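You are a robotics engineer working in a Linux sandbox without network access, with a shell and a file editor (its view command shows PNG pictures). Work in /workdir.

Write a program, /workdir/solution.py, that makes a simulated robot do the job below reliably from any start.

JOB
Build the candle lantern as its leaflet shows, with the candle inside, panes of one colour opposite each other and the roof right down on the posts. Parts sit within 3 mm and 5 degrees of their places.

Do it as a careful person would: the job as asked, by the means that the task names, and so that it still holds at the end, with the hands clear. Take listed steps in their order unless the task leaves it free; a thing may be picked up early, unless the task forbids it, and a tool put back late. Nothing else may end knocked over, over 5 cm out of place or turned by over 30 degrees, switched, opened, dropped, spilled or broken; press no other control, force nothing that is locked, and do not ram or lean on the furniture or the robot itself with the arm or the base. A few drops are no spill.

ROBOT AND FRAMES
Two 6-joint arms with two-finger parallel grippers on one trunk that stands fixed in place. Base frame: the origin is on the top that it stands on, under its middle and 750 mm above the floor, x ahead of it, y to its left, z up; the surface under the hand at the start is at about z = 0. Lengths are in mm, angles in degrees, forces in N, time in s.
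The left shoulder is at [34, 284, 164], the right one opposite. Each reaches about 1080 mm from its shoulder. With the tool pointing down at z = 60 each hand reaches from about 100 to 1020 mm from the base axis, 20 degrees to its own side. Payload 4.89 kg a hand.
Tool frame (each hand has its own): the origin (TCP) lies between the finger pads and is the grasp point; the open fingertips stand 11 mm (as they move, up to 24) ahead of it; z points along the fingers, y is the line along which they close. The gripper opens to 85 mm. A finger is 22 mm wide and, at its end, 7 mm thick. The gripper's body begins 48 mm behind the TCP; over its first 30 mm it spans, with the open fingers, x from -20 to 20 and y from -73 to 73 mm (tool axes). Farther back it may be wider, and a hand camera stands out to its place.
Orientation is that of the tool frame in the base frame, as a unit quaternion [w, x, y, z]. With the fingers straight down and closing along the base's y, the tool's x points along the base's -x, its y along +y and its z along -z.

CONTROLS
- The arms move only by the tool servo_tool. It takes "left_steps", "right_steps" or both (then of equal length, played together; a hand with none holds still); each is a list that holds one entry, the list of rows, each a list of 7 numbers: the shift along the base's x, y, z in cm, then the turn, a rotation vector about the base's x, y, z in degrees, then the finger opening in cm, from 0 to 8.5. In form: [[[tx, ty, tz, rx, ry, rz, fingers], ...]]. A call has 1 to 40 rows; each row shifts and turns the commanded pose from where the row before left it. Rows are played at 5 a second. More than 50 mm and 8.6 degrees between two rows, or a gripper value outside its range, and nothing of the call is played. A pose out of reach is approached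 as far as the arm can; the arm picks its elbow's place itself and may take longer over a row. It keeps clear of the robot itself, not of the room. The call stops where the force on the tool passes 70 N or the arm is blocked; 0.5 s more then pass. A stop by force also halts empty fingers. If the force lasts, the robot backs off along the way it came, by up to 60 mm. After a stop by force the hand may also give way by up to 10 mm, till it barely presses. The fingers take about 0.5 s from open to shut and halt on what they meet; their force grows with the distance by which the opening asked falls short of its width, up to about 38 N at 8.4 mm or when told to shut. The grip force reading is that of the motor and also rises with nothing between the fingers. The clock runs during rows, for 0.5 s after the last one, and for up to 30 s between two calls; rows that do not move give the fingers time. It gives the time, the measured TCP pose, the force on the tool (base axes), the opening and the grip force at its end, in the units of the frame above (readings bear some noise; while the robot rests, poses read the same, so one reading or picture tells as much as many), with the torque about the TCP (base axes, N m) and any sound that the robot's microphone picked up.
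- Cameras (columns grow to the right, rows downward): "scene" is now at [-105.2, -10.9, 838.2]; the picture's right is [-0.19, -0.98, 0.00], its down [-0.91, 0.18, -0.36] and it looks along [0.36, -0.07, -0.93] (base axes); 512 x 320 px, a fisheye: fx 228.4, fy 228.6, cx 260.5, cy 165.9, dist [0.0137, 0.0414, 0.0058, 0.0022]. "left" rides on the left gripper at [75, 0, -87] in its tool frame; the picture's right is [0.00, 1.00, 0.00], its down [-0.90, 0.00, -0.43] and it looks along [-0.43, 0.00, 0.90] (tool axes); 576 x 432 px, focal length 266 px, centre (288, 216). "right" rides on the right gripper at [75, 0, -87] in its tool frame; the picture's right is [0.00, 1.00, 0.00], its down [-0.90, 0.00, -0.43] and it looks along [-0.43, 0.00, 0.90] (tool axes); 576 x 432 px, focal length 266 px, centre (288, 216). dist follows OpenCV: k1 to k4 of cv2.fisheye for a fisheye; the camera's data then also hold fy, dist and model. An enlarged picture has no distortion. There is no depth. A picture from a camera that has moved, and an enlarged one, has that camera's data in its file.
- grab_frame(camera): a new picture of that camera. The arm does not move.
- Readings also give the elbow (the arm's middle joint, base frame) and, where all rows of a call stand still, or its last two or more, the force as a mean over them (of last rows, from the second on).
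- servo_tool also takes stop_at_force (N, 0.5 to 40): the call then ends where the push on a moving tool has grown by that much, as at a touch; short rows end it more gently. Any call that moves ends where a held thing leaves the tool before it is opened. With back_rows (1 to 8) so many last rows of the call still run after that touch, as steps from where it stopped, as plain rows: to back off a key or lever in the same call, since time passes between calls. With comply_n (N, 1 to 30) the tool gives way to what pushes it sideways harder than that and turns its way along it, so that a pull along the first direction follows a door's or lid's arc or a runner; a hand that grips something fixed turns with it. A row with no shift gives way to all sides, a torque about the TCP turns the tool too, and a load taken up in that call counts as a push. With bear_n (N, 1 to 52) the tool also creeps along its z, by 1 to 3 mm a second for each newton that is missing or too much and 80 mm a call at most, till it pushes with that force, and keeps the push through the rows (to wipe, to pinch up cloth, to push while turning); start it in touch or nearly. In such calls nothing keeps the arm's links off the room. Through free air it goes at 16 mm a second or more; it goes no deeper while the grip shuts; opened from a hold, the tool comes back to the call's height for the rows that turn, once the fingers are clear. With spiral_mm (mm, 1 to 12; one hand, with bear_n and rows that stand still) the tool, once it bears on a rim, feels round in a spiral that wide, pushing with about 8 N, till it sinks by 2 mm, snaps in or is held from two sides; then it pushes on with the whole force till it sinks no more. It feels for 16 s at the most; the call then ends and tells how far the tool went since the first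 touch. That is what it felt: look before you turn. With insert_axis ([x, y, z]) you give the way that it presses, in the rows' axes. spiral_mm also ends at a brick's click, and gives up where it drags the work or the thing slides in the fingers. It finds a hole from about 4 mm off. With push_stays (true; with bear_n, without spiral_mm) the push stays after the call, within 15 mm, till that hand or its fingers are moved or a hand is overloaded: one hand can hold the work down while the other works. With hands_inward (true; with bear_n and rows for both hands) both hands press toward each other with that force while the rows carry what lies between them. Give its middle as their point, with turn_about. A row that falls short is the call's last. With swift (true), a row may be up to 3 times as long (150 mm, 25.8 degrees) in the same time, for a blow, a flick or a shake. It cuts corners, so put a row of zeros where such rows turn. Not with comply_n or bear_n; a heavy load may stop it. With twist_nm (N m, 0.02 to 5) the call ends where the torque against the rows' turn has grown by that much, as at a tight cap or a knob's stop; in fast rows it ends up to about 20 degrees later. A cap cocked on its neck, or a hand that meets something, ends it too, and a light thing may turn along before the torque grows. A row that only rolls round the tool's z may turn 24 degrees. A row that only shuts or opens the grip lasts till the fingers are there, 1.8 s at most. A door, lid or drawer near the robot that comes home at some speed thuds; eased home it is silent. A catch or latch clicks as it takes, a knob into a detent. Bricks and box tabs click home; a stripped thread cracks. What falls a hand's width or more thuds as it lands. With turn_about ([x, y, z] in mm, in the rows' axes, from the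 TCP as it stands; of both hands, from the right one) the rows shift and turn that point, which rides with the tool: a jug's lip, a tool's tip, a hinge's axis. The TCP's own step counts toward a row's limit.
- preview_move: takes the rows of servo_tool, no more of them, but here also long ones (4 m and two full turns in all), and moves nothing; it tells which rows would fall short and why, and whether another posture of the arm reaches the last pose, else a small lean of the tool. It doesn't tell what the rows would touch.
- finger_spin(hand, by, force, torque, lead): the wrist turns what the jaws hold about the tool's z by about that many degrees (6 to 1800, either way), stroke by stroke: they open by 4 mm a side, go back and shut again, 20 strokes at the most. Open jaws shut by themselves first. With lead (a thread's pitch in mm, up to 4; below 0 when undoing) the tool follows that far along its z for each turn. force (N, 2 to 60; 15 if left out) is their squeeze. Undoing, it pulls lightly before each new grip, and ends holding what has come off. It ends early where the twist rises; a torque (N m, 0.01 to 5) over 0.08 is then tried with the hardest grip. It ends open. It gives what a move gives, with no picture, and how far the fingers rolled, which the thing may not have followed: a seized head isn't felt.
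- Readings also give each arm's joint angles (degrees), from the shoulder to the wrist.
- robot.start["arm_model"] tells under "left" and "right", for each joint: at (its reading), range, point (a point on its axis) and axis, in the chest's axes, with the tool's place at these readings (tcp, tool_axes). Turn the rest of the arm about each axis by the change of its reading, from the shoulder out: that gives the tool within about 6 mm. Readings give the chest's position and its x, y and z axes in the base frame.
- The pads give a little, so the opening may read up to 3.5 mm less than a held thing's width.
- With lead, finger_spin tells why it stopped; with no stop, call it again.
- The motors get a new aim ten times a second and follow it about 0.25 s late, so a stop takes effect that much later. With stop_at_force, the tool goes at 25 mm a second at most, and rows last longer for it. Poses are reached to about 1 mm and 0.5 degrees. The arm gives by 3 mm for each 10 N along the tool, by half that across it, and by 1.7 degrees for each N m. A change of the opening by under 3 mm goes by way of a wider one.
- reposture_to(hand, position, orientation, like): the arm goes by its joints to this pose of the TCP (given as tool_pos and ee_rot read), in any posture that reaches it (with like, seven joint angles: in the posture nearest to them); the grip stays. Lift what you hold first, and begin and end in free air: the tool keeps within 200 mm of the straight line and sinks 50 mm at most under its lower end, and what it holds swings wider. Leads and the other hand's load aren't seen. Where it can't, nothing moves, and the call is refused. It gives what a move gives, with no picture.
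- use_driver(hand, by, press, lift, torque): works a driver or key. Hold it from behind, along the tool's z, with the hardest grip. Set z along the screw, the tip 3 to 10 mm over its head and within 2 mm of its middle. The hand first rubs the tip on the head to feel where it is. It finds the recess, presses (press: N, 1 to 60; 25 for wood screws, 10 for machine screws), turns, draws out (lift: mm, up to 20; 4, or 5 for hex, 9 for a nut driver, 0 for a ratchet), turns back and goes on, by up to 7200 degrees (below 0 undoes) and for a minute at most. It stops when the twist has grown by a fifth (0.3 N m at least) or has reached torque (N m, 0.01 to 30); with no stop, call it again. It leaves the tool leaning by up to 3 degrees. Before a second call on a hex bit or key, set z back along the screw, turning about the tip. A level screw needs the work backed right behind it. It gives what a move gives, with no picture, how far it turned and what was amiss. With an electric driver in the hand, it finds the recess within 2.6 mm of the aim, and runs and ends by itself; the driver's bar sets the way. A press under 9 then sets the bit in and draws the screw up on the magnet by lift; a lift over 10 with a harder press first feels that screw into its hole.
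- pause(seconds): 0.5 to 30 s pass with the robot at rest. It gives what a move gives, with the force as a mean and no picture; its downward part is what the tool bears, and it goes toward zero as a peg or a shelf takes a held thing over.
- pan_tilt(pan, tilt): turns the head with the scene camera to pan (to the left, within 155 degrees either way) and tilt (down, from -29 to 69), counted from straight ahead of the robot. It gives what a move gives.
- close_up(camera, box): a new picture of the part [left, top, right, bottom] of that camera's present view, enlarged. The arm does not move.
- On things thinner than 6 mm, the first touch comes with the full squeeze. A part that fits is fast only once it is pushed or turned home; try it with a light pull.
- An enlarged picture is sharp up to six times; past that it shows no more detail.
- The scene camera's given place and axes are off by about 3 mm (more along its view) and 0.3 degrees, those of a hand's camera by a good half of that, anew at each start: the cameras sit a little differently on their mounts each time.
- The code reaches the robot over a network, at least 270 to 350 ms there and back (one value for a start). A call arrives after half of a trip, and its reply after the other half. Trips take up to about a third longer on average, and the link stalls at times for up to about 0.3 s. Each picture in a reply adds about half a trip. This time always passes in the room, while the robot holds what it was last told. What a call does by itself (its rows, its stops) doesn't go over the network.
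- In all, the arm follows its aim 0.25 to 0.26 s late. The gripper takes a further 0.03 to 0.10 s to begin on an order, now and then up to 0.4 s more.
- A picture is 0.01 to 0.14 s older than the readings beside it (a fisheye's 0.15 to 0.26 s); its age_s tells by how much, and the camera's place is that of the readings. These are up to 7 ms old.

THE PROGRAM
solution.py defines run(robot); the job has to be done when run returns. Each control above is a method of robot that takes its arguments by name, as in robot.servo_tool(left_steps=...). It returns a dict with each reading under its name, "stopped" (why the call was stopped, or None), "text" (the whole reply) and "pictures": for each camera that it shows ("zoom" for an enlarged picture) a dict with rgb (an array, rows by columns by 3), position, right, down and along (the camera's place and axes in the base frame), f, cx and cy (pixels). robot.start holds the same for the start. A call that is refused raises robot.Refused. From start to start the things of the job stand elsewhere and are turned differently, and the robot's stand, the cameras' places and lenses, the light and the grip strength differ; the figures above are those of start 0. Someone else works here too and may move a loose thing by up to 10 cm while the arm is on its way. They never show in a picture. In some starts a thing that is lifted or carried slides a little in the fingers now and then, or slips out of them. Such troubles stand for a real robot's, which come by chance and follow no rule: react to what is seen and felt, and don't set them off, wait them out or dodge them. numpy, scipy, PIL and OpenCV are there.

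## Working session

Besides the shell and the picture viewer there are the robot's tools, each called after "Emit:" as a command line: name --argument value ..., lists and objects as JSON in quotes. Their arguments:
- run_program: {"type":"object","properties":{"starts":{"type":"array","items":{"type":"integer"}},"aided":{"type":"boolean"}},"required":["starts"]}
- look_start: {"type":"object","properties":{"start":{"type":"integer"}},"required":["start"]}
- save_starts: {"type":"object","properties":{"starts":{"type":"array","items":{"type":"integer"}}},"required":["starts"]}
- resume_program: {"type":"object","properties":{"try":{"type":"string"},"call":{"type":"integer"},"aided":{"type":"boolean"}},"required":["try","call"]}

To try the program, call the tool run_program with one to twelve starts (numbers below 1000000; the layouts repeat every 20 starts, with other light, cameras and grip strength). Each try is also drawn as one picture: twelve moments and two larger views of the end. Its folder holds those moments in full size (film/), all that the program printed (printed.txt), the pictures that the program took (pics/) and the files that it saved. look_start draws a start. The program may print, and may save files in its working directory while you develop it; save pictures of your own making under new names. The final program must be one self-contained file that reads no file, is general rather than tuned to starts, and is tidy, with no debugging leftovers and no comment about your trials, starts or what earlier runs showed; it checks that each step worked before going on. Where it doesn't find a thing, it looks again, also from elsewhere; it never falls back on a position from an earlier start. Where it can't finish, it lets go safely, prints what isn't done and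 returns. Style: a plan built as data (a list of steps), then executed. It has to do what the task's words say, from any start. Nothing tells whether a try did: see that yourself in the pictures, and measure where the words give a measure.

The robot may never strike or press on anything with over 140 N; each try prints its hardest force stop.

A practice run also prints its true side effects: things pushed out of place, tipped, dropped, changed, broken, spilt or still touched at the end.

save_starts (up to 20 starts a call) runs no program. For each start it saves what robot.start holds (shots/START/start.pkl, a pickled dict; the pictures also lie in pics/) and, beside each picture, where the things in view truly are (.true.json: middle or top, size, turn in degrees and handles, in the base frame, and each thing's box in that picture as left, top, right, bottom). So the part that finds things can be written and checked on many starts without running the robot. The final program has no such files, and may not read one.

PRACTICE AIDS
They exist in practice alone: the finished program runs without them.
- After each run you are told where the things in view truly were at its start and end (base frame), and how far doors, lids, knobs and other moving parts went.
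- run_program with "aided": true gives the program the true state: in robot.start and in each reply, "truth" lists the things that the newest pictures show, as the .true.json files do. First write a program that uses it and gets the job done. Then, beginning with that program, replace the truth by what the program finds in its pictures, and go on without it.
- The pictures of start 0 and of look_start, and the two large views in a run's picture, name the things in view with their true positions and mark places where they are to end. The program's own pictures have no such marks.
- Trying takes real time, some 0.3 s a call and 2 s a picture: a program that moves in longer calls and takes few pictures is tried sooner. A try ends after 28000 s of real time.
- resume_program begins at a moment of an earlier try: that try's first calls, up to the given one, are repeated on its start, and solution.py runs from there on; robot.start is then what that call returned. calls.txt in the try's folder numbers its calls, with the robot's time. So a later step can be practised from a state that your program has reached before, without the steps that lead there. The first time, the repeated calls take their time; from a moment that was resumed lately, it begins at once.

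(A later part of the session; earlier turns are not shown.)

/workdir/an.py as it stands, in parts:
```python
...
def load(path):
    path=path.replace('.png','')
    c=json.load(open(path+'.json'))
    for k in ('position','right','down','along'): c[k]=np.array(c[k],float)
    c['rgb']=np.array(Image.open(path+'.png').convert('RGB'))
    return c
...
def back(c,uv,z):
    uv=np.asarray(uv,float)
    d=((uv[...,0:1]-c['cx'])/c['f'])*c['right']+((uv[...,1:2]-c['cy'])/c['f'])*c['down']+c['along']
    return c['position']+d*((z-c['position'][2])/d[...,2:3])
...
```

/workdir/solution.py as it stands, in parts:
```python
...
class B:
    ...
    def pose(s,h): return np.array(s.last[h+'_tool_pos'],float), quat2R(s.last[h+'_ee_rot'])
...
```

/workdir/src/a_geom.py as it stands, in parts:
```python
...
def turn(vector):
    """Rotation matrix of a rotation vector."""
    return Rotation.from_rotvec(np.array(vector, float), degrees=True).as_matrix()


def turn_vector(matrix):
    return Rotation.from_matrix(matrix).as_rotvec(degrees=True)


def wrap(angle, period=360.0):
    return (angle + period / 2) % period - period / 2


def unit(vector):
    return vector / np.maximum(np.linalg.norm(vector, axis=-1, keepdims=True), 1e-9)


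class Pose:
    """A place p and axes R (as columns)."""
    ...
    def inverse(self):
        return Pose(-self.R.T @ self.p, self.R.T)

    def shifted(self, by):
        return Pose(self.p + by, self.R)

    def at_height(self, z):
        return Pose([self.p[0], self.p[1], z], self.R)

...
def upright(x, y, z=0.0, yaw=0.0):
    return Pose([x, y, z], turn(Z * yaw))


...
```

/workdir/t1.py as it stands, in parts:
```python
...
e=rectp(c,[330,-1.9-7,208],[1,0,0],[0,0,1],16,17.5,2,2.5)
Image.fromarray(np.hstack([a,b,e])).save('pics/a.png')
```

```bash
cd /workdir; df -h . | tail -1; cat > aided.py <<'E'
import pickle, re
DOWN = np.diag([-1.0, 1.0, -1.0])
def hand_pose(p, yaw, lean=0.0, roll=0.0):
    return Pose(p, Rotation.from_euler("ZXY", [yaw, -roll, lean], degrees=True).as_matrix() @ DOWN)
def hand_angles(pose):
    yaw, roll, lean = Rotation.from_matrix(pose.R @ DOWN).as_euler("ZXY", degrees=True)
    return np.array([yaw, lean, -roll])
NOM=Pose([75,0,-88],np.array([[0,1,0],[-0.9028,0,-0.4301],[-0.4301,0,0.9028]]).T)
LOG=[]
class Hand:
    def __init__(s, robot, name):
        s.robot, s.name, s.side = robot, name, 1 if name == "left" else -1
        s.foot = np.array(robot.start["arm_model"][name]["point"][0][:2])
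        s.read(robot.start); s.aim = s.pose; s.opening = 85.0
    def read(s, r):
        q = r[s.name + "_ee_rot"]
        s.pose = Pose(r[s.name + "_tool_pos"], Rotation.from_quat([*q[1:], q[0]]).as_matrix())
        s.force = np.array(r[s.name + "_force"]); s.width = r[s.name + "_grip_width"]; s.r=r
    def wrist(s,pose): return pose([0,0,-242])[:2]-s.foot
    def heading(s,pose):
        w=s.wrist(pose)
        return np.degrees(np.arctan2(w[1],w[0])+s.side*np.arcsin(min(1,127/np.linalg.norm(w))))
    def angles(s,pose):
        a=hand_angles(pose); h=s.heading(pose); a[0]=h+wrap(a[0]-h); return a
    def between(s,a,b,step,deg):
        A,B=s.angles(a),s.angles(b)
        n=int(np.ceil(max(np.linalg.norm(b.p-a.p)/step,np.linalg.norm(B-A)/deg,1e-6)))
        out=[]
        rmin=min(np.linalg.norm(a.p[:2]-s.foot),np.linalg.norm(b.p[:2]-s.foot),280)
        for t in np.arange(1,n+1)/n:
            p=a.p+t*(b.p-a.p); d=p[:2]-s.foot
            p[:2]=s.foot+d*max(1,rmin/np.linalg.norm(d))
            out.append(hand_pose(p,*(A+t*(B-A))))
        return out
    def rows(s,way,step,deg,start=None):
        at=start or s.aim; rows=[]
        for goal in way:
            for q in s.between(at,goal,step,deg):
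                rows.append([float(v) for v in (*(q.p-at.p)/10,*turn_vector(q.R@at.R.T),s.opening/10)]); at=q
        return rows
    def go(s,*way,step=40,deg=8,hold=0,**kw):
        rows=s.rows(way,step,deg)+[[0.]*6+[s.opening/10]]*hold
        for k in range(0,len(rows),40):
            r=s.robot.servo_tool(**{s.name+"_steps":[rows[k:k+40]]},**kw); s.read(r)
            if r['stopped']:
                print('   STOP',s.name,r['stopped'][:120],s.pose.p,s.force); s.aim=s.pose; return False
        s.aim=way[-1] if way else s.aim
        extra=[k for k in r if k not in s.robot.start and 'joints allow' not in k]
        if extra: print('   EXTRA',{k:r[k] for k in extra})
        if np.linalg.norm(s.pose.p-s.aim.p)>6: print('   SHORT',s.name,s.pose.p,s.aim.p)
        return True
    def grip(s,w):
        s.opening=w; s.go(hold=2)
    def shot(s,tag,P=None,mag=1):
        if mag==1: r=s.robot.grab_frame(camera=s.name); pic=r['pictures'][s.name]
        else:
            q=(s.pose*NOM).inverse()(P); u,v=q[:2]/q[2]*265.7+[288,216]; w,h=288/mag,216/mag
            u=np.clip(u,w,576-w); v=np.clip(v,h,432-h)
            r=s.robot.close_up(camera=s.name,box=[int(u-w),int(v-h),int(u+w),int(v+h)]); pic=r['pictures']['zoom']
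        log(tag,s,pic,r.get('truth'))
        return r.get('truth',[])
def log(tag,h,pic,truth):
    d={k:v for k,v in pic.items() if k!='rgb'}; d['png']=cv2.imencode('.png',pic['rgb'])[1]
    LOG.append(dict(tag=tag,hand=h and h.name,tool=h and (h.pose.p,h.pose.R),width=h and h.width,pic=d,truth=truth))
def parks(h):
    out=[]
    for head,r,z in ((-5,470,420),(35,330,620)):
        R=turn(Z*head*-h.side)
        out.append(hand_pose(np.array([*h.foot,0])+R@[r,-127*h.side,z],head*-h.side))
    return out
def run(robot):
    try: run2(robot)
    finally: pickle.dump(LOG,open('log.pkl','wb'))
def run2(robot):
    L,R=Hand(robot,'left'),Hand(robot,'right'); other={L:R,R:L}
    known={}
    def learn(tr):
        names={t['name'] for t in tr}
        for t in tr:
            lst=known.setdefault(t['name'],[])
            if t['name'] in('lantern post','lantern pane'):
                if all(np.linalg.norm(np.array(t['centre'])-u['centre'])>15 for u in lst) and len(lst)<4: lst.append(t)
            else: known[t['name']]=[t]
    for h in (L,R): h.go(h.aim.at_height(420)); h.go(parks(h)[0])
    robot.pan_tilt(pan=0,tilt=69)
    for box in ([150,60,290,200],[240,60,380,200],[170,80,370,280]):
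        r=robot.close_up(camera='scene',box=box); log('scene',None,r['pictures']['zoom'],r['truth']); learn(r['truth'])
    for h,y in ((L,60),(R,-230)):
        h.go(hand_pose([330,y,480],0,10))
        learn(h.shot('survey'))
        for dy in (-170,170): learn(h.shot('survey',[270,y+dy,0],2))
        h.go(parks(h)[0])
    def tp(t): return upright(*t['centre'][:2],t['foot_top_z'][0],t['yaw'])
    def feasible(h,park,way):
        o=other[h]
        a=o.rows([park],400,80); b=h.rows(way,400,80)
        za=[[0.]*6+[o.opening/10]]; zb=[[0.]*6+[h.opening/10]]
        t=robot.preview_move(**{o.name+'_steps':[a+za*len(b)],h.name+'_steps':[zb*len(a)+b]})['text']
        return 'every row' in t
    def plan(src,grips,dsts,w):
        c=[]
        for h in (L,R):
          for k,park in enumerate(parks(other[h])):
            for g,gc in grips:
                for d in dsts:
                    cost=gc+k*40
                    for q,wt in ((src*g,1),(d*g,0.7)):
                        rho=np.linalg.norm(h.wrist(q)); tw=abs(h.angles(q)[0]-h.heading(q))
                        cost+=max(0,250-rho)*1.5+max(0,rho-550)*0.1+max(0,tw-90)*0.15*wt+(1000 if tw>165 else 0)+abs(h.angles(q)[0])*0.03
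                    c.append((cost,len(c),h,park,g,d))
        c.sort()
        for n,(cost,_,h,park,g,d) in enumerate(c[:80]):
            a,b=src*g,d*g
            old=h.opening; h.opening=w
            ok=feasible(h,park,[h.aim.at_height(max(h.aim.p[2],300)),a.at_height(280),a.shifted(-Z*6),a.at_height(260),b.at_height(260),b.shifted(-Z*6)])
            h.opening=old
            if ok:
                print('  plan',h.name,n,np.round(h.angles(a)),np.round(h.angles(b)),round(cost)); return h,park,g,d
        print('  NO PLAN'); return None
    def grips(z,yaws,leans=(0,10,20,30,-10,-20,-30),up=0):
        return [(hand_pose([0,0,z+up*abs(l)],y,l),abs(l)*(1 if l>0 else 1.5)) for y in yaws for l in leans]
    def near(tr,name,p):
        c=[t for t in tr if t['name']==name]
        return min(c,key=lambda t:np.linalg.norm(np.array(t['centre'])-p)) if c else None
    base=tp(known['lantern base'][0])
    posts=known['lantern post']; panes=sorted(known['lantern pane'],key=lambda t:t['centre'][0])
    print(len(posts),len(panes))
    steps=[('candle',known['lantern candle'][0],upright(0,0,23),grips(38,range(0,360,45)),45,60,5,27)]
    steps+=[('post',posts[k],upright(0,0,0,90*k)*upright(40,40,9),grips(100,(0,90,180,270)),90,36,19,59) for k in range(4)]
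    steps+=[('pane',panes[j],upright(0,0,0,a)*upright(0,40,28),grips(84,(0,180)),180,20,100,48) for j,a in((0,0),(3,180),(1,90),(2,270))]
    steps+=[('roof',known['lantern roof'][0],upright(0,0,120),grips(65,(0,90,180,270),up=0.2),90,50,8,32)]
    for kind,t,seat,gs,sym,w,depth,mid in steps:
        name='lantern '+kind
        for attempt in range(3):
            src=tp(t)
            print(kind,t['centre'],t['yaw'],'t',max(L.r['t'],R.r['t']))
            pl=plan(src,gs,[base*seat*upright(0,0,0,a) for a in range(0,360,sym)],w)
            if not pl: break
            h,park,g,d=pl; rel=base.inverse()*d
            o=other[h]
            if np.linalg.norm(o.aim.p-park.p)>5: o.go(o.aim.at_height(max(300,o.aim.p[2])),park)
            h.opening=85
            h.go(h.aim.at_height(max(h.aim.p[2],300)),(src*g).at_height(280),(src*g).shifted(Z*(110 if kind in('candle','roof') else 75)))
            h.shot('hover '+kind)
            tr=h.shot('hover '+kind,src([0,0,mid*1.3]),2)
            t2=near(tr,name,t['centre'])
            if t2 is None: print('  not seen'); continue
            if np.linalg.norm(np.array(t2['centre'])-t['centre'])>8:
                print('  MOVED',t['centre'],t2['centre'],t['yaw'],t2['yaw']); t=t2; continue
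            src=tp(t2); break
        if not pl: continue
        h.opening=w
        h.go((src*g).shifted(Z*45),hold=1); h.go(src*g,step=5,stop_at_force=8)
        h.grip(0); print('  grip',h.width,h.force,np.round(h.pose.p-(src*g).p,1))
        c0=h.pose.inverse()(t2['centre'])
        def inhand(tag):
            tr=h.shot(tag+' '+kind,h.pose(g.inverse()([0,0,mid*0.7])),1.6 if kind!='roof' else 1.1)
            u=near(tr,name,h.pose(c0))
            if u is None: print('  ',tag,'not seen',h.width); return tr,None
            dd=h.pose.inverse()(u['centre'])-c0
            print('  ',tag,'slide',np.round(dd,1),'tilt',u['tilt'],'w',h.width,'F',h.force, '<<<<<<' if np.linalg.norm(dd)>1.8 or u['tilt']>1 else '', u['centre'] if np.linalg.norm(dd)>20 else '')
            return tr,u
        inhand('held0')
        h.go(h.aim.shifted(Z*25),step=10); 
        top=132+20+g.p[2]
        h.go(h.aim.at_height(top),step=30); inhand('lifted')
        h.go((d*g).at_height(top),step=35); tr,u=inhand('carried')
        tb=near(tr,'lantern base',base.p)
        if tb is not None:
            if np.linalg.norm(tp(tb).p-base.p)>3: print('  BASE MOVED',base.p,tp(tb).p)
            base=tp(tb); d=base*rel
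        if h.width<1.5 or u is None:
            print('  LOST'); h.opening=85; h.go(h.aim.at_height(330)); tr=h.shot('lost'); print([(t['name'],t['centre'],t['tilt'],t['yaw']) for t in tr if t['name']==name]); continue
        h.go((d*g).shifted(Z*(depth+15)),step=20,hold=1); tr,u=inhand('above')
        h.shot('target '+kind,base([0,0,28 if depth<50 and kind!='roof' else 128]),1.3)
        if u is None: continue
        err=d([0,0,mid])[:2]-np.array(u['centre'][:2]); err*=np.linalg.norm(err)>1.2
        goal=(d*g).shifted([*err,-(u['centre'][2]-(d.p[2]+mid+depth+15+h.pose.p[2]-h.aim.p[2]))])
        h.go(goal.shifted(Z*(depth+3)),step=6,hold=1); print('   pre',np.round(h.pose.p-h.aim.p,1))
        ok=h.go(goal.shifted(Z*max(depth-6,1.5)),step=1.2,stop_at_force=5)
        if ok and depth>8: ok=h.go(goal.shifted(Z*3),step=5,stop_at_force=8)
        if ok: h.go(goal.shifted(-Z*2),step=1.5,hold=2)
        print('   seat',np.round(h.pose.p-goal.p,1),h.force)
        inhand('seated')
        h.grip(w); h.go(h.aim.shifted(Z*50),step=15); h.opening=85; h.go(h.aim.at_height(max(230,h.aim.p[2]+30)))
        tr=h.shot('after '+kind,base([0,0,80]),1.5)
        u=near(tr,name,d([0,0,mid])); tb=near(tr,'lantern base',base.p)
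        if tb is not None: base=tp(tb)
        if u: print('   placed',np.round(base.inverse()(u['centre']),1),u['tilt'],u['foot_top_z'])
    for h in (L,R): h.go(h.aim.at_height(max(330,h.aim.p[2])),parks(h)[0])
E
python3 - <<'E'
exec(open('/workdir/src/a_geom.py').read()); exec(open('/workdir/aided.py').read())
p=hand_pose([0,0,0],30,20,3); print(hand_angles(p), p.R[:,2])
print(hand_pose([0,0,0],0,20).R[:,2])
E
cat src/a_geom.py aided.py > solution.py
```

```text
/dev/vda        252G  1.5G   80G   2% /
[30. 20.  3.] [-0.27160828 -0.21360095 -0.9384048 ]
[-0.34202014  0.         -0.93969262]
```

Emit:
run_program --starts '[0]' --aided true

```text
start 0: the program ran to its end; ended at 381 s after 263 calls; force stops 0; side effects: none; picture: runs/009_start0/film.png
truly, at the start (base frame, mm): lantern base middle [313.0, -35.0, 14.0], turned 158.0 degrees; lantern post middle [357.0, 99.0, 69.0], turned -91.0 degrees; lantern post middle [358.0, 159.0, 69.0], turned -91.0 degrees; lantern post middle [298.0, 159.0, 69.0], turned -91.0 degrees; lantern post middle [297.0, 99.0, 69.0], turned -91.0 degrees; lantern pane middle [225.0, -298.0, 56.0], turned -82.0 degrees; lantern pane middle [320.0, -286.0, 56.0], turned -82.0 degrees; lantern pane middle [272.0, -292.0, 56.0], turned -82.0 degrees; lantern candle middle [188.0, -136.0, 28.0], turned -6.0 degrees; lantern roof middle [154.0, 138.0, 32.0], turned 171.0 degrees; wick rod middle [369.0, 366.0, 71.0], turned 90.0 degrees; lantern leaflet middle [595.0, -35.0, 133.0], turned -89.0 degrees; wick rod middle [313.0, 368.0, 71.0], turned 90.0 degrees; wick rod middle [367.0, 422.0, 71.0], turned 90.0 degrees; post block middle [328.0, 129.0, 14.0], turned -91.0 degrees; rod block middle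 [340.0, 395.0, 20.0], turned -90.0 degrees
truly, at the end (base frame, mm): lantern base middle [313.0, -35.0, 14.0], turned 158.0 degrees; lantern post middle [261.0, -58.0, 69.0], turned -112.0 degrees; lantern post middle [336.0, -87.0, 69.0], turned -112.0 degrees; lantern post middle [366.0, -13.0, 69.0], turned -112.0 degrees; lantern post middle [291.0, 17.0, 69.0], turned -112.0 degrees; lantern pane middle [351.0, -49.0, 76.0], turned -112.0 degrees; lantern pane middle [328.0, 2.0, 76.0], turned -22.0 degrees; lantern pane middle [277.0, -21.0, 76.0], turned 68.0 degrees; lantern candle middle [314.0, -35.0, 51.0], turned -22.0 degrees; lantern roof middle [314.0, -36.0, 152.0], turned 158.0 degrees; wick rod middle [369.0, 366.0, 71.0], turned 90.0 degrees; wick rod middle [313.0, 368.0, 71.0], turned 90.0 degrees; taper rack leaflet middle [589.0, 620.0, 133.0], turned -90.0 degrees
', 'stops so far': 5}
   EXTRA {'hardest press of base, trunk or arm so far': '110 N', 'stops so far': 5}
   placed [38.6  0.5 76. ] 0 [28.0, 124.0]
roof [154.0, 138.0, 32.0] 171.0 t 338.8
  plan left 0 [-9.  0. -0.] [-22.   0.  -0.] 1
   EXTRA {'hardest press of base, trunk or arm so far': '110 N', 'stops so far': 5}
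   EXTRA {'hardest press of base, trunk or arm so far': '110 N', 'stops so far': 5}
   EXTRA {'hardest press of base, trunk or arm so far': '110 N', 'stops so far': 5}
   EXTRA {'hardest press of base, trunk or arm so far': '110 N', 'stops so far': 5}
   EXTRA {'left_mean force': [-0.31, 0.04, 0.57], 'right_mean force': [-0.05, -0.07, 0.09], 'hardest press of base, trunk or arm so far': '110 N', 'stops so far': 5}
  grip 26.1 [ 0.   0.4 -0.3] [-0.9  0.2 -1.1]
   held0 slide [0. 0. 0.] tilt 0 w 26.1 F [ 0.   0.4 -0.3]  
   EXTRA {'hardest press of base, trunk or arm so far': '110 N', 'stops so far': 5}
   EXTRA {'hardest press of base, trunk or arm so far': '110 N', 'stops so far': 5}
   lifted slide [ 0.   0.2 -0.2] tilt 0 w 26.1 F [ 0.3  0.3 -0.9]  
   EXTRA {'hardest press of base, trunk or arm so far': '110 N', 'stops so far': 5}
   carried slide [-0.  0.  3.] tilt 0 w 26.1 F [-0.2  0.4 -1.2] <<<<<< 
   EXTRA {'hardest press of base, trunk or arm so far': '110 N', 'stops so far': 5}
   above slide [-0.4  0.6  3.1] tilt 0 w 26.1 F [-0.1  0.2 -1.2] <<<<<< 
   EXTRA {'hardest press of base, trunk or arm so far': '110 N', 'stops so far': 5}
   pre [-1.5  0.  -1.3]
   EXTRA {'hardest press of base, trunk or arm so far': '110 N', 'stops so far': 5}
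   EXTRA {'left_mean force': [-1.03, 0.64, 7.21], 'right_mean force': [-0.22, -0.12, -0.08], 'hardest press of base, trunk or arm so far': '110 N', 'stops so far': 5}
   seat [ 0.  -0.6  0.3] [-0.2  0.5  7.3]
   seated slide [-0.9  0.6  3.4] tilt 0 w 26.1 F [-0.2  0.5  7.3] <<<<<< 
   EXTRA {'left_mean force': [-0.2, -0.1, -0.05], 'right_mean force': [-0.07, 0.16, -0.06], 'hardest press of base, trunk or arm so far': '110 N', 'stops so far': 5}
   EXTRA {'hardest press of base, trunk or arm so far': '110 N', 'stops so far': 5}
   EXTRA {'hardest press of base, trunk or arm so far': '110 N', 'stops so far': 5}
   placed [ -1.3   0.6 152. ] 0 [120.0, 184.0]
   EXTRA {'hardest press of base, trunk or arm so far': '110 N', 'stops so far': 5}
   EXTRA {'left_mean force': [-0.24, -0.1, -0.06], 'right_mean force': [0.01, -0.19, 0.06], 'hardest press of base, trunk or arm so far': '110 N', 'stops so far': 5}
```

```bash
cd /workdir; grep -v "EXTRA" runs/009_start0/printed.txt | cut -c1-200 | head -120; grep -n -m3 -B3 "hardest" runs/009_start0/printed.txt | cut -c1-300
```

```text
4 4
candle [188.0, -136.0, 28.0] -6.0 t 22.1
  plan right 0 [-6.  0. -0.] [-22.   0.  -0.] 1
   STOP right stopped in row 13 (right hand): the arm was blocked (forearm on something outside); the commanded pose is now the measur [ 202.7 -144.7  286.6] [ 0.2 -0.3 -0.3]
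   STOP right stopped in row 2 (right hand): the arm was blocked; the commanded pose is now the measured one [ 202.  -143.8  267. ] [ 0.   0.1 -0.8]
  grip 39.8 [ 0.1  0.7 -0.3] [ 0.1  1.  -0.3]
   held0 slide [-0.9  1.1 -0. ] tilt 0 w 39.8 F [ 0.1  0.7 -0.3]  
   lifted slide [-0.7  0.6  0.4] tilt 0 w 39.8 F [1.  0.1 0.6]  
   carried slide [-0.1  0.7  0.3] tilt 0 w 39.8 F [-0.9  0.  -0.4]  
   above slide [-0.5  1.2  0.2] tilt 0 w 39.8 F [ 0.1 -0.1 -0.7]  
   pre [ 0.5  2.2 -0.8]
   STOP right stopped in row 6 (right hand): the force on the tool changed by as much as was asked; the commanded pose now lies on the [312.4 -34.2  63.7] [ 0.6 -0.2 -0.3]
   seat [0.4 1.8 3.8] [ 0.6 -0.2 -0.3]
   seated slide [-0.5  1.4  1. ] tilt 0 w 39.8 F [ 0.6 -0.2 -0.3]  
   placed [-0.9 -0.4 51. ] 0 [23.0, 78.0]
post [357.0, 99.0, 69.0] -91.0 t 62.3
  plan left 0 [-1.  0. -0.] [-22.   0.  -0.] 1
  grip 17.9 [-0.7 -0.6  0.6] [ 2.5  0.6 -0.8]
   held0 slide [0. 0. 0.] tilt 0 w 17.9 F [-0.7 -0.6  0.6]  
   lifted slide [-0.7  0.8  2.3] tilt 0 w 17.9 F [-0.1  0.7 -0.8] <<<<<< 
   carried slide [-1.4  0.9  1.7] tilt 0 w 17.9 F [-0.8  0.2  0.3] <<<<<< 
   above slide [-0.4 -0.   1.7] tilt 0 w 17.9 F [0.6 0.6 1. ]  
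   pre [ 2.3  1.2 -1.6]
   STOP left stopped in row 6 (left hand): the force on the tool changed by as much as was asked; the commanded pose now lies on the  [263.8 -59.  127. ] [-1.2  0.4  0.4]
   seat [ 1.9  0.2 18.1] [-1.2  0.4  0.4]
   seated slide [-0.5  0.8  1.8] tilt 0 w 17.9 F [-1.2  0.4  0.4] <<<<<< 
   placed [40.  39.9 69. ] 0 [9.0, 128.0]
post [358.0, 159.0, 69.0] -91.0 t 95.7
  plan left 0 [-1.  0. -0.] [-22.   0.  -0.] 3
  grip 18.0 [-0.8 -0.2  0. ] [0.3 0.3 0.1]
   held0 slide [0. 0. 0.] tilt 0 w 18.0 F [-0.8 -0.2  0. ]  
   lifted slide [0.1 0.7 1.2] tilt 0 w 18.0 F [-0.4  0.2 -0.6]  
   carried slide [-0.2  0.9  0.2] tilt 0 w 18.0 F [-0.7 -0.1  0.5]  
   above slide [0.1 0.4 0.2] tilt 0 w 18.0 F [ 0.2  0.  -0.3]  
   pre [ 1.1 -0.5 -0.2]
   seat [ 0.8 -0.5  0.8] [ 0.5 -1.7  5.8]
   seated slide [-0.5 -0.1 -0. ] tilt 1 w 18.0 F [ 0.5 -1.7  5.8]  
   placed [-40.8  39.6  69. ] 0 [9.0, 128.0]
post [298.0, 159.0, 69.0] -91.0 t 130.9
  plan left 0 [-1.  0. -0.] [-22.   0.  -0.] 1
  grip 18.1 [ 0.1 -0.5  0. ] [ 0.3 -0.5 -0.3]
   held0 slide [-0. -1. -0.] tilt 0 w 18.1 F [ 0.1 -0.5  0. ]  
   lifted slide [ 0.1 -0.2  4.9] tilt 1 w 18.1 F [0.8 0.4 0.9] <<<<<< 
   carried slide [-0.8 -0.5  5.1] tilt 1 w 18.1 F [-0.6 -0.5  0. ] <<<<<< 
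   above slide [ 0.1 -0.2  4.8] tilt 1 w 18.1 F [ 0.1 -0.8 -0.1] <<<<<< 
   pre [ 0.9 -1.4 -0.7]
   seat [ 0.8 -0.8  0.1] [-0.7  1.1  5.6]
   seated slide [-0.3 -0.8  3.9] tilt 1 w 18.1 F [-0.7  1.1  5.6] <<<<<< 
   placed [-40.  -39.9  69. ] 0 [9.0, 128.0]
post [297.0, 99.0, 69.0] -91.0 t 164.6
  plan left 0 [-1.  0. -0.] [-22.   0.  -0.] 1
  grip 17.8 [-0.5  0.  -0.3] [-0.1  0.  -0.5]
   held0 slide [0. 0. 0.] tilt 0 w 17.8 F [-0.5  0.  -0.3]  
   lifted slide [ 0.3 -0.5  1. ] tilt 0 w 17.8 F [0.6 0.7 0.1]  
   carried slide [0.  0.7 0.2] tilt 0 w 17.8 F [ 0.8 -0.4 -0.1]  
   above slide [0.1 0.2 0.6] tilt 0 w 17.8 F [0.  0.2 0.4]  
   pre [ 0.  -0.4 -0.6]
   seat [ 0.4 -0.4  0.4] [0.6 1.6 5.6]
   seated slide [ 0.6  0.1 -0. ] tilt 0 w 17.8 F [0.6 1.6 5.6]  
   placed [ 39.9 -40.   69. ] 0 [9.0, 128.0]
pane [177.0, -305.0, 56.0] -82.0 t 197.5
  plan right 3 [98. 30. -0.] [-22.  30.  -0.] 34
   STOP right stopped in row 16 (right hand): the arm was blocked (forearm on something outside); the commanded pose is now the measur [ 196.  -306.7  286.6] [-0.8 -0.3  0. ]
   STOP right stopped in row 2 (right hand): the arm was blocked (forearm on something outside); the commanded pose is now the measure [ 195.3 -307.2  277.7] [0.2 0.2 0.4]
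   STOP right stopped in row 4 (right hand): the arm was blocked (forearm on something outside); the commanded pose is now the measure [ 195.  -307.7  267.9] [-0.1  0.7  0.9]
  grip 0.2 [ 0.   0.4 -0.8] [ 18.2  -2.7 176.2]
   held0 slide [0. 0. 0.] tilt 0 w 0.2 F [ 0.   0.4 -0.8]  
   lifted slide [ 15.8  -0.1 -27.4] tilt 0 w 0.2 F [ 0.3 -0.4 -0.2] <<<<<< [177.0, -305.0, 56.0]
   carried slide [ -69.9 -208.7  -77. ] tilt 0 w 0.2 F [ 0.2 -0.4  0.2] <<<<<< [320.0, -286.0, 56.0]
  LOST
[('lantern pane', [177.0, -305.0, 56.0], 0, -82.0), ('lantern pane', [225.0, -298.0, 56.0], 0, -82.0), ('lantern pane', [320.0, -286.0, 56.0], 0, -82.0), ('lantern pane', [272.0, -292.0, 56.0], 0, -82
pane [320.0, -286.0, 56.0] -82.0 t 222.1
  plan right 0 [-82.   0.  -0.] [-22.   0.  -0.] 3
  grip 2.7 [ 0.1 -1.1  0.1] [-0.3 -0.2 -1. ]
   held0 slide [0. 0. 0.] tilt 0 w 2.7 F [ 0.1 -1.1  0.1]  
   lifted slide [ 0.1 -0.5  0. ] tilt 0 w 2.7 F [-0.5 -0.2 -0.4]  
   carried slide [ 0.1 -0.7 -0.2] tilt 0 w 2.7 F [-1.2  0.1 -1. ]  
   above slide [ 0.3 -0.1  0.2] tilt 0 w 2.7 F [ 0.2  0.  -0.9]  
   pre [-0.4 -1.5 -0.4]
   seat [ 0.4  0.2 -0.2] [-0.7  1.2  5.3]
   seated slide [ 0.5  0.2 -0. ] tilt 0 w 2.7 F [-0.7  1.2  5.3]  
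   placed [  0.3 -40.9  76. ] 0 [28.0, 124.0]
pane [225.0, -298.0, 56.0] -82.0 t 259.5
  plan right 1 [98. 20. -0.] [68. 20. -0.] 25
  grip 2.9 [-0.6 -0.2 -0.4] [ 0.3 -0.4  1.4]
   held0 slide [0. 0. 0.] tilt 0 w 2.9 F [-0.6 -0.2 -0.4]  
   lifted slide [ 0.5 -0.3  0.3] tilt 0 w 3.4 F [-0.6  0.2 -0.9]  
   carried slide [-0.1 -0.1  0.5] tilt 0 w 3.4 F [-0.3 -0.6 -1.3]  
   above slide [ 0.8 -0.4  0.1] tilt 0 w 3.4 F [ 0.2  0.4 -0.6]  
   pre [ 0. -1.  0.]
   seat [ 0.9 -1.1  0.1] [-0.2  0.   3.7]
   seated slide [0.3 0.  0. ] tilt 0 w 3.4 F [-0.2  0.   3.7]  
   placed [-40.5  -1.3  76. ] 0 [28.0, 124.0]
pane [272.0, -292.0, 56.0] -82.0 t 297.4
  plan right 0 [-82.   0.  -0.] [68.  0. -0.] 8
  grip 2.8 [-1.1 -0.7  0.8] [ 1.1 -0.1 -0.6]
   held0 slide [-0.1  1.  -0. ] tilt 0 w 2.8 F [-1.1 -0.7  0.8]  
   lifted slide [0.5 1.1 0.7] tilt 0 w 2.8 F [-0.5  0.2 -1.1]  
   carried slide [-0.1  1.5  0.4] tilt 0 w 2.8 F [-0.6  0.3 -0.3]  
   above slide [ 0.3  1.2 -0.3] tilt 0 w 2.8 F [-0.1  0.8 -0.4]  
   pre [ 0.8 -0.1  0.6]
   seat [ 0.9 -1.   0.3] [-0.4 -2.7  5.3]
   seated slide [-0.4  0.8 -0. ] tilt 0 w 2.8 F [-0.4 -2.7  5.3]  
   placed [38.6  0.5 76. ] 0 [28.0, 124.0]
roof [154.0, 138.0, 32.0] 171.0 t 338.8
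  plan left 0 [-9.  0. -0.] [-22.   0.  -0.] 1
  grip 26.1 [ 0.   0.4 -0.3] [-0.9  0.2 -1.1]
   held0 slide [0. 0. 0.] tilt 0 w 26.1 F [ 0.   0.4 -0.3]  
   lifted slide [ 0.   0.2 -0.2] tilt 0 w 26.1 F [ 0.3  0.3 -0.9]  
   carried slide [-0.  0.  3.] tilt 0 w 26.1 F [-0.2  0.4 -1.2] <<<<<< 
   above slide [-0.4  0.6  3.1] tilt 0 w 26.1 F [-0.1  0.2 -1.2] <<<<<< 
   pre [-1.5  0.  -1.3]
   seat [ 0.  -0.6  0.3] [-0.2  0.5  7.3]
   seated slide [-0.9  0.6  3.4] tilt 0 w 26.1 F [-0.2  0.5  7.3] <<<<<< 
   placed [ -1.3   0.6 152. ] 0 [120.0, 184.0]
3-  plan right 0 [-6.  0. -0.] [-22.   0.  -0.] 1
4-   STOP right stopped in row 13 (right hand): the arm was blocked (forearm on something outside); the commanded pose is now the measur [ 202.7 -144.7  286.6] [ 0.2 -0.3 -0.3]
5-   STOP right stopped in row 2 (right hand): the arm was blocked; the commanded pose is now the measured one [ 202.  -143.8  267. ] [ 0.   0.1 -0.8]
6:   EXTRA {'hardest press of base, trunk or arm so far': '83 N', 'stops so far': 2}
7:   EXTRA {'left_mean force': [-0.43, 0.17, 0.29], 'right_mean force': [0.13, -0.47, 0.29], 'hardest press of base, trunk or arm so far': '83 N', 'stops so far': 2}
8-  grip 39.8 [ 0.1  0.7 -0.3] [ 0.1  1.  -0.3]
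9-   held0 slide [-0.9  1.1 -0. ] tilt 0 w 39.8 F [ 0.1  0.7 -0.3]  
10:   EXTRA {'hardest press of base, trunk or arm so far': '83 N', 'stops so far': 2}
```

View /workdir/runs/009_start0/film.png

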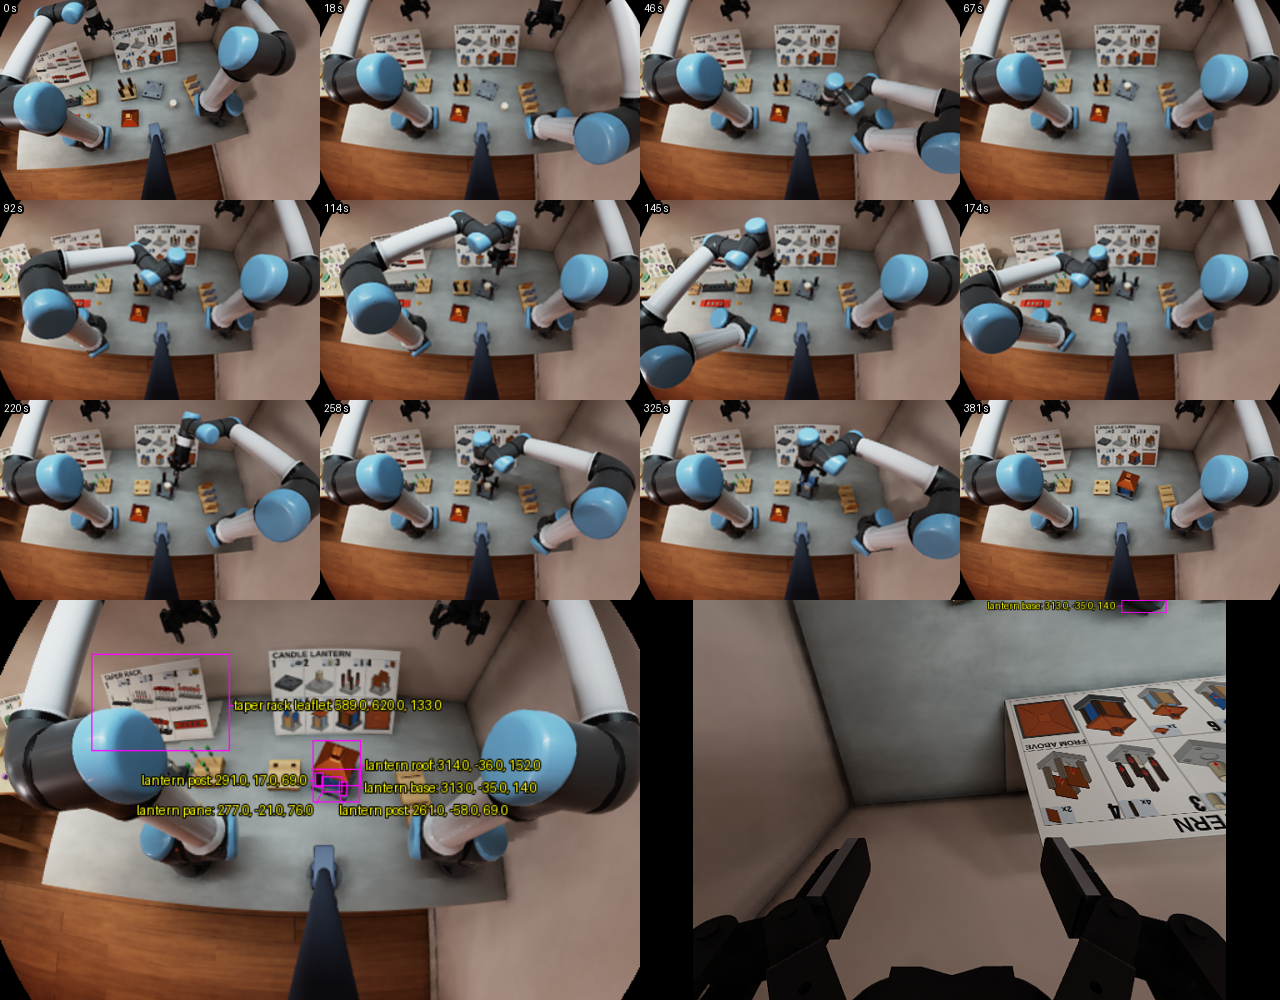

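```bash
cd /workdir; cat > t3.py <<'E'
exec(open('src/a_geom.py').read()); exec(open('aided.py').read())
import an, json
def ik(pose,side):
    foot=np.array([60,420*side,164.]); w=pose([0,0,-242])-foot
    head=np.arctan2(w[1],w[0])+side*np.arcsin(134/np.hypot(w[0],w[1]))
    f=np.array([np.cos(head),np.sin(head),0]); n=-side*np.cross(Z,f)
    a=unit(np.cross(pose.R[:,2],n))*-side
    if a@f<0: a=-a
    w1=w-100*a-134*n; d=np.linalg.norm(w1); e=np.arctan2(w1[2],w1@f)+np.arccos((425**2+d*d-392**2)/(2*425*d))
    el=foot+425*(np.cos(e)*f+np.sin(e)*Z)
    return el+7*n, el+27*n,np.degrees(head)
print(ik(hand_pose([566.5,-417.9,296.8],0),-1))
for p in ([202.7,-144.7,286.6],[202,-143.8,267]): print(ik(hand_pose(p,-6),-1))
for p in ([196,-306.7,286.6],[195.3,-307.2,277.7],[195,-307.7,267.9]): print(ik(hand_pose(p,98*0.9,27),-1), ik(hand_pose(p,98,30),-1))
c=an.load('shots/0/pics/000_right'); print(an.back(c,[[178,230],[135,10]],0))
import pickle
# rectified scene views at z=0
ims=[]
for i in range(20):
    s=pickle.load(open(f'shots/{i}/start.pkl','rb')); c=s['pictures']['scene']
    xs,ys=np.meshgrid(np.arange(900,-300,-4.),np.arange(1000,-1100,-4.),indexing='ij')
    P=np.stack([xs,ys,0*xs],-1)-c['position']; q=P@np.array([c['right'],c['down'],c['along']]).T
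    r=np.hypot(q[...,0],q[...,1]); th=np.arctan2(r,q[...,2]); k=c['dist']; td=th*(1+k[0]*th**2+k[1]*th**4+k[2]*th**6+k[3]*th**8)
    im=cv2.remap(c['rgb'],(c['cx']+c['f']*td*q[...,0]/r-.5).astype('f'),(c['cy']+c['fy']*td*q[...,1]/r-.5).astype('f'),1)
    for y in range(-1000,-499,100): im[:12,(1000-y)//4]=(0,255,0); im[150:156,(1000-y)//4]=(0,255,0)
    cv2.putText(im,str(i),(5,20),0,.7,(255,255,0)); ims.append(im)
M=np.vstack([np.hstack(ims[k:k+4]) for k in range(0,20,4)])
an.Image.fromarray(M).save('pics/a.png')
E
python3 t3.py
```

```text
(array([  61.51982252, -413.15972659,  588.99988329]), array([  66.73097899, -393.85056171,  588.99988329]), np.float64(-15.103163993073206))
(array([-113.80614885, -542.19345044,  532.14967512]), array([-125.84161263, -526.22010979,  532.14967512]), np.float64(36.99699879207192))
(array([-112.31844301, -542.14918258,  532.86302525]), array([-124.41886787, -526.22499601,  532.86302525]), np.float64(37.23037055178738))
(array([-175.576629  , -534.10512713,  498.89949512]), array([-184.77329324, -516.34502108,  498.89949512]), np.float64(27.376345488807612)) (array([-167.08481346, -554.41059989,  497.22706693]), array([-177.72496084, -537.47580542,  497.22706693]), np.float64(32.141185268172215))
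(array([-176.88173712, -534.6205483 ,  497.80109725]), array([-186.06878372, -516.85546528,  497.80109725]), np.float64(27.345322423664168)) (array([-168.17826516, -555.02641358,  496.22965994]), array([-178.81456004, -538.08919919,  496.22965994]), np.float64(32.12815197780983))
(array([-177.96224299, -534.77438757,  496.97869432]), array([-187.12508614, -516.99680885,  496.97869432]), np.float64(27.26728918060288)) (array([-169.11034337, -555.24083952,  495.50017479]), array([-179.72662705, -538.29107489,  495.50017479]), np.float64(32.060482459588556))
[[ 699.69232419 -597.78562102    0.        ]
 [ 407.46870992 -596.21361559    0.        ]]
```

View /workdir/pics/a.png

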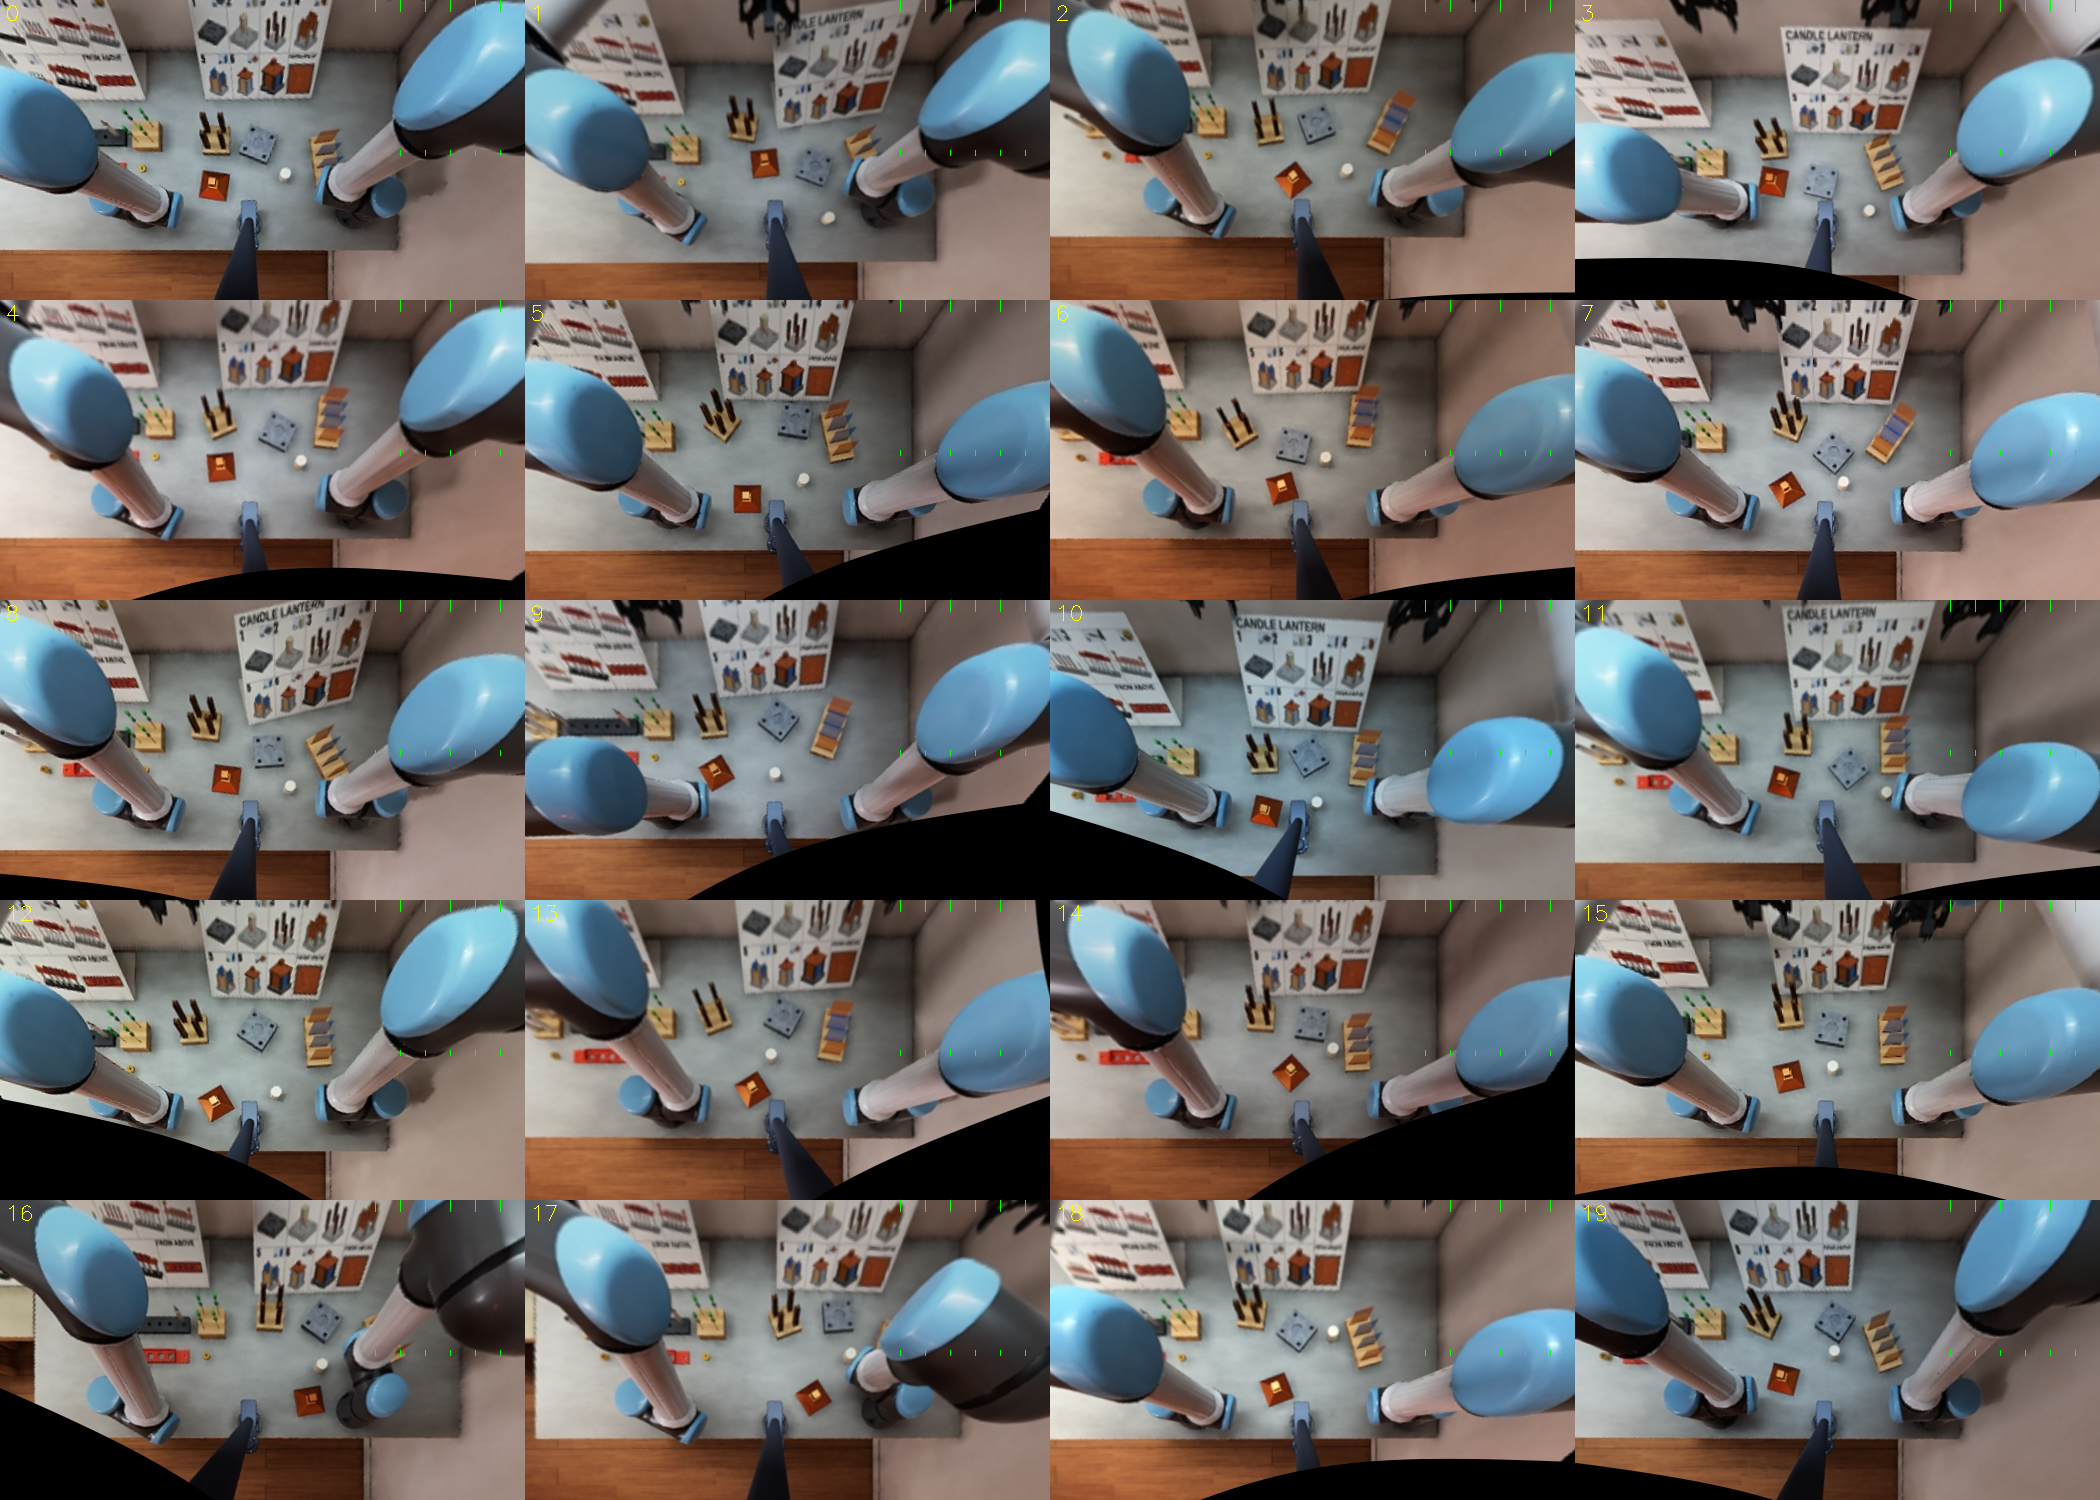

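```bash
cd /workdir; cat src/a_geom.py aided.py > solution.py; cat >> solution.py <<'E'
def run(robot):
    L=Hand(robot,'left'); rng=np.random.default_rng(0)
    def rep(tag): print(tag.ljust(12),np.round(L.pose.p-L.aim.p,1),np.round(turn_vector(L.pose.R@L.aim.R.T),2),L.r['t'])
    L.go(L.aim.at_height(400))
    for k in range(5):
        g=hand_pose([313+rng.uniform(-60,60),rng.uniform(-80,80),200],rng.uniform(-90,60))
        L.go(g.shifted([-60,80,60]),g); rep('fast')
        L.go(hold=3); rep(' hold')
        L.go(g.shifted(-Z*10),step=5); rep(' down10')
        for j in range(3):
            L.go(L.aim.shifted(-Z*3),step=1); rep(' down3')
        for j in range(3):
            L.go(L.aim.shifted(-Z*2),step=1,stop_at_force=5); rep(' down2 saf')
        L.go(L.aim.shifted(X*0.05),step=0.01); rep(' creep')
        L.go(L.aim.shifted(X*2),L.aim,step=1); rep(' wiggle')
E
```

```text
(no output)
```

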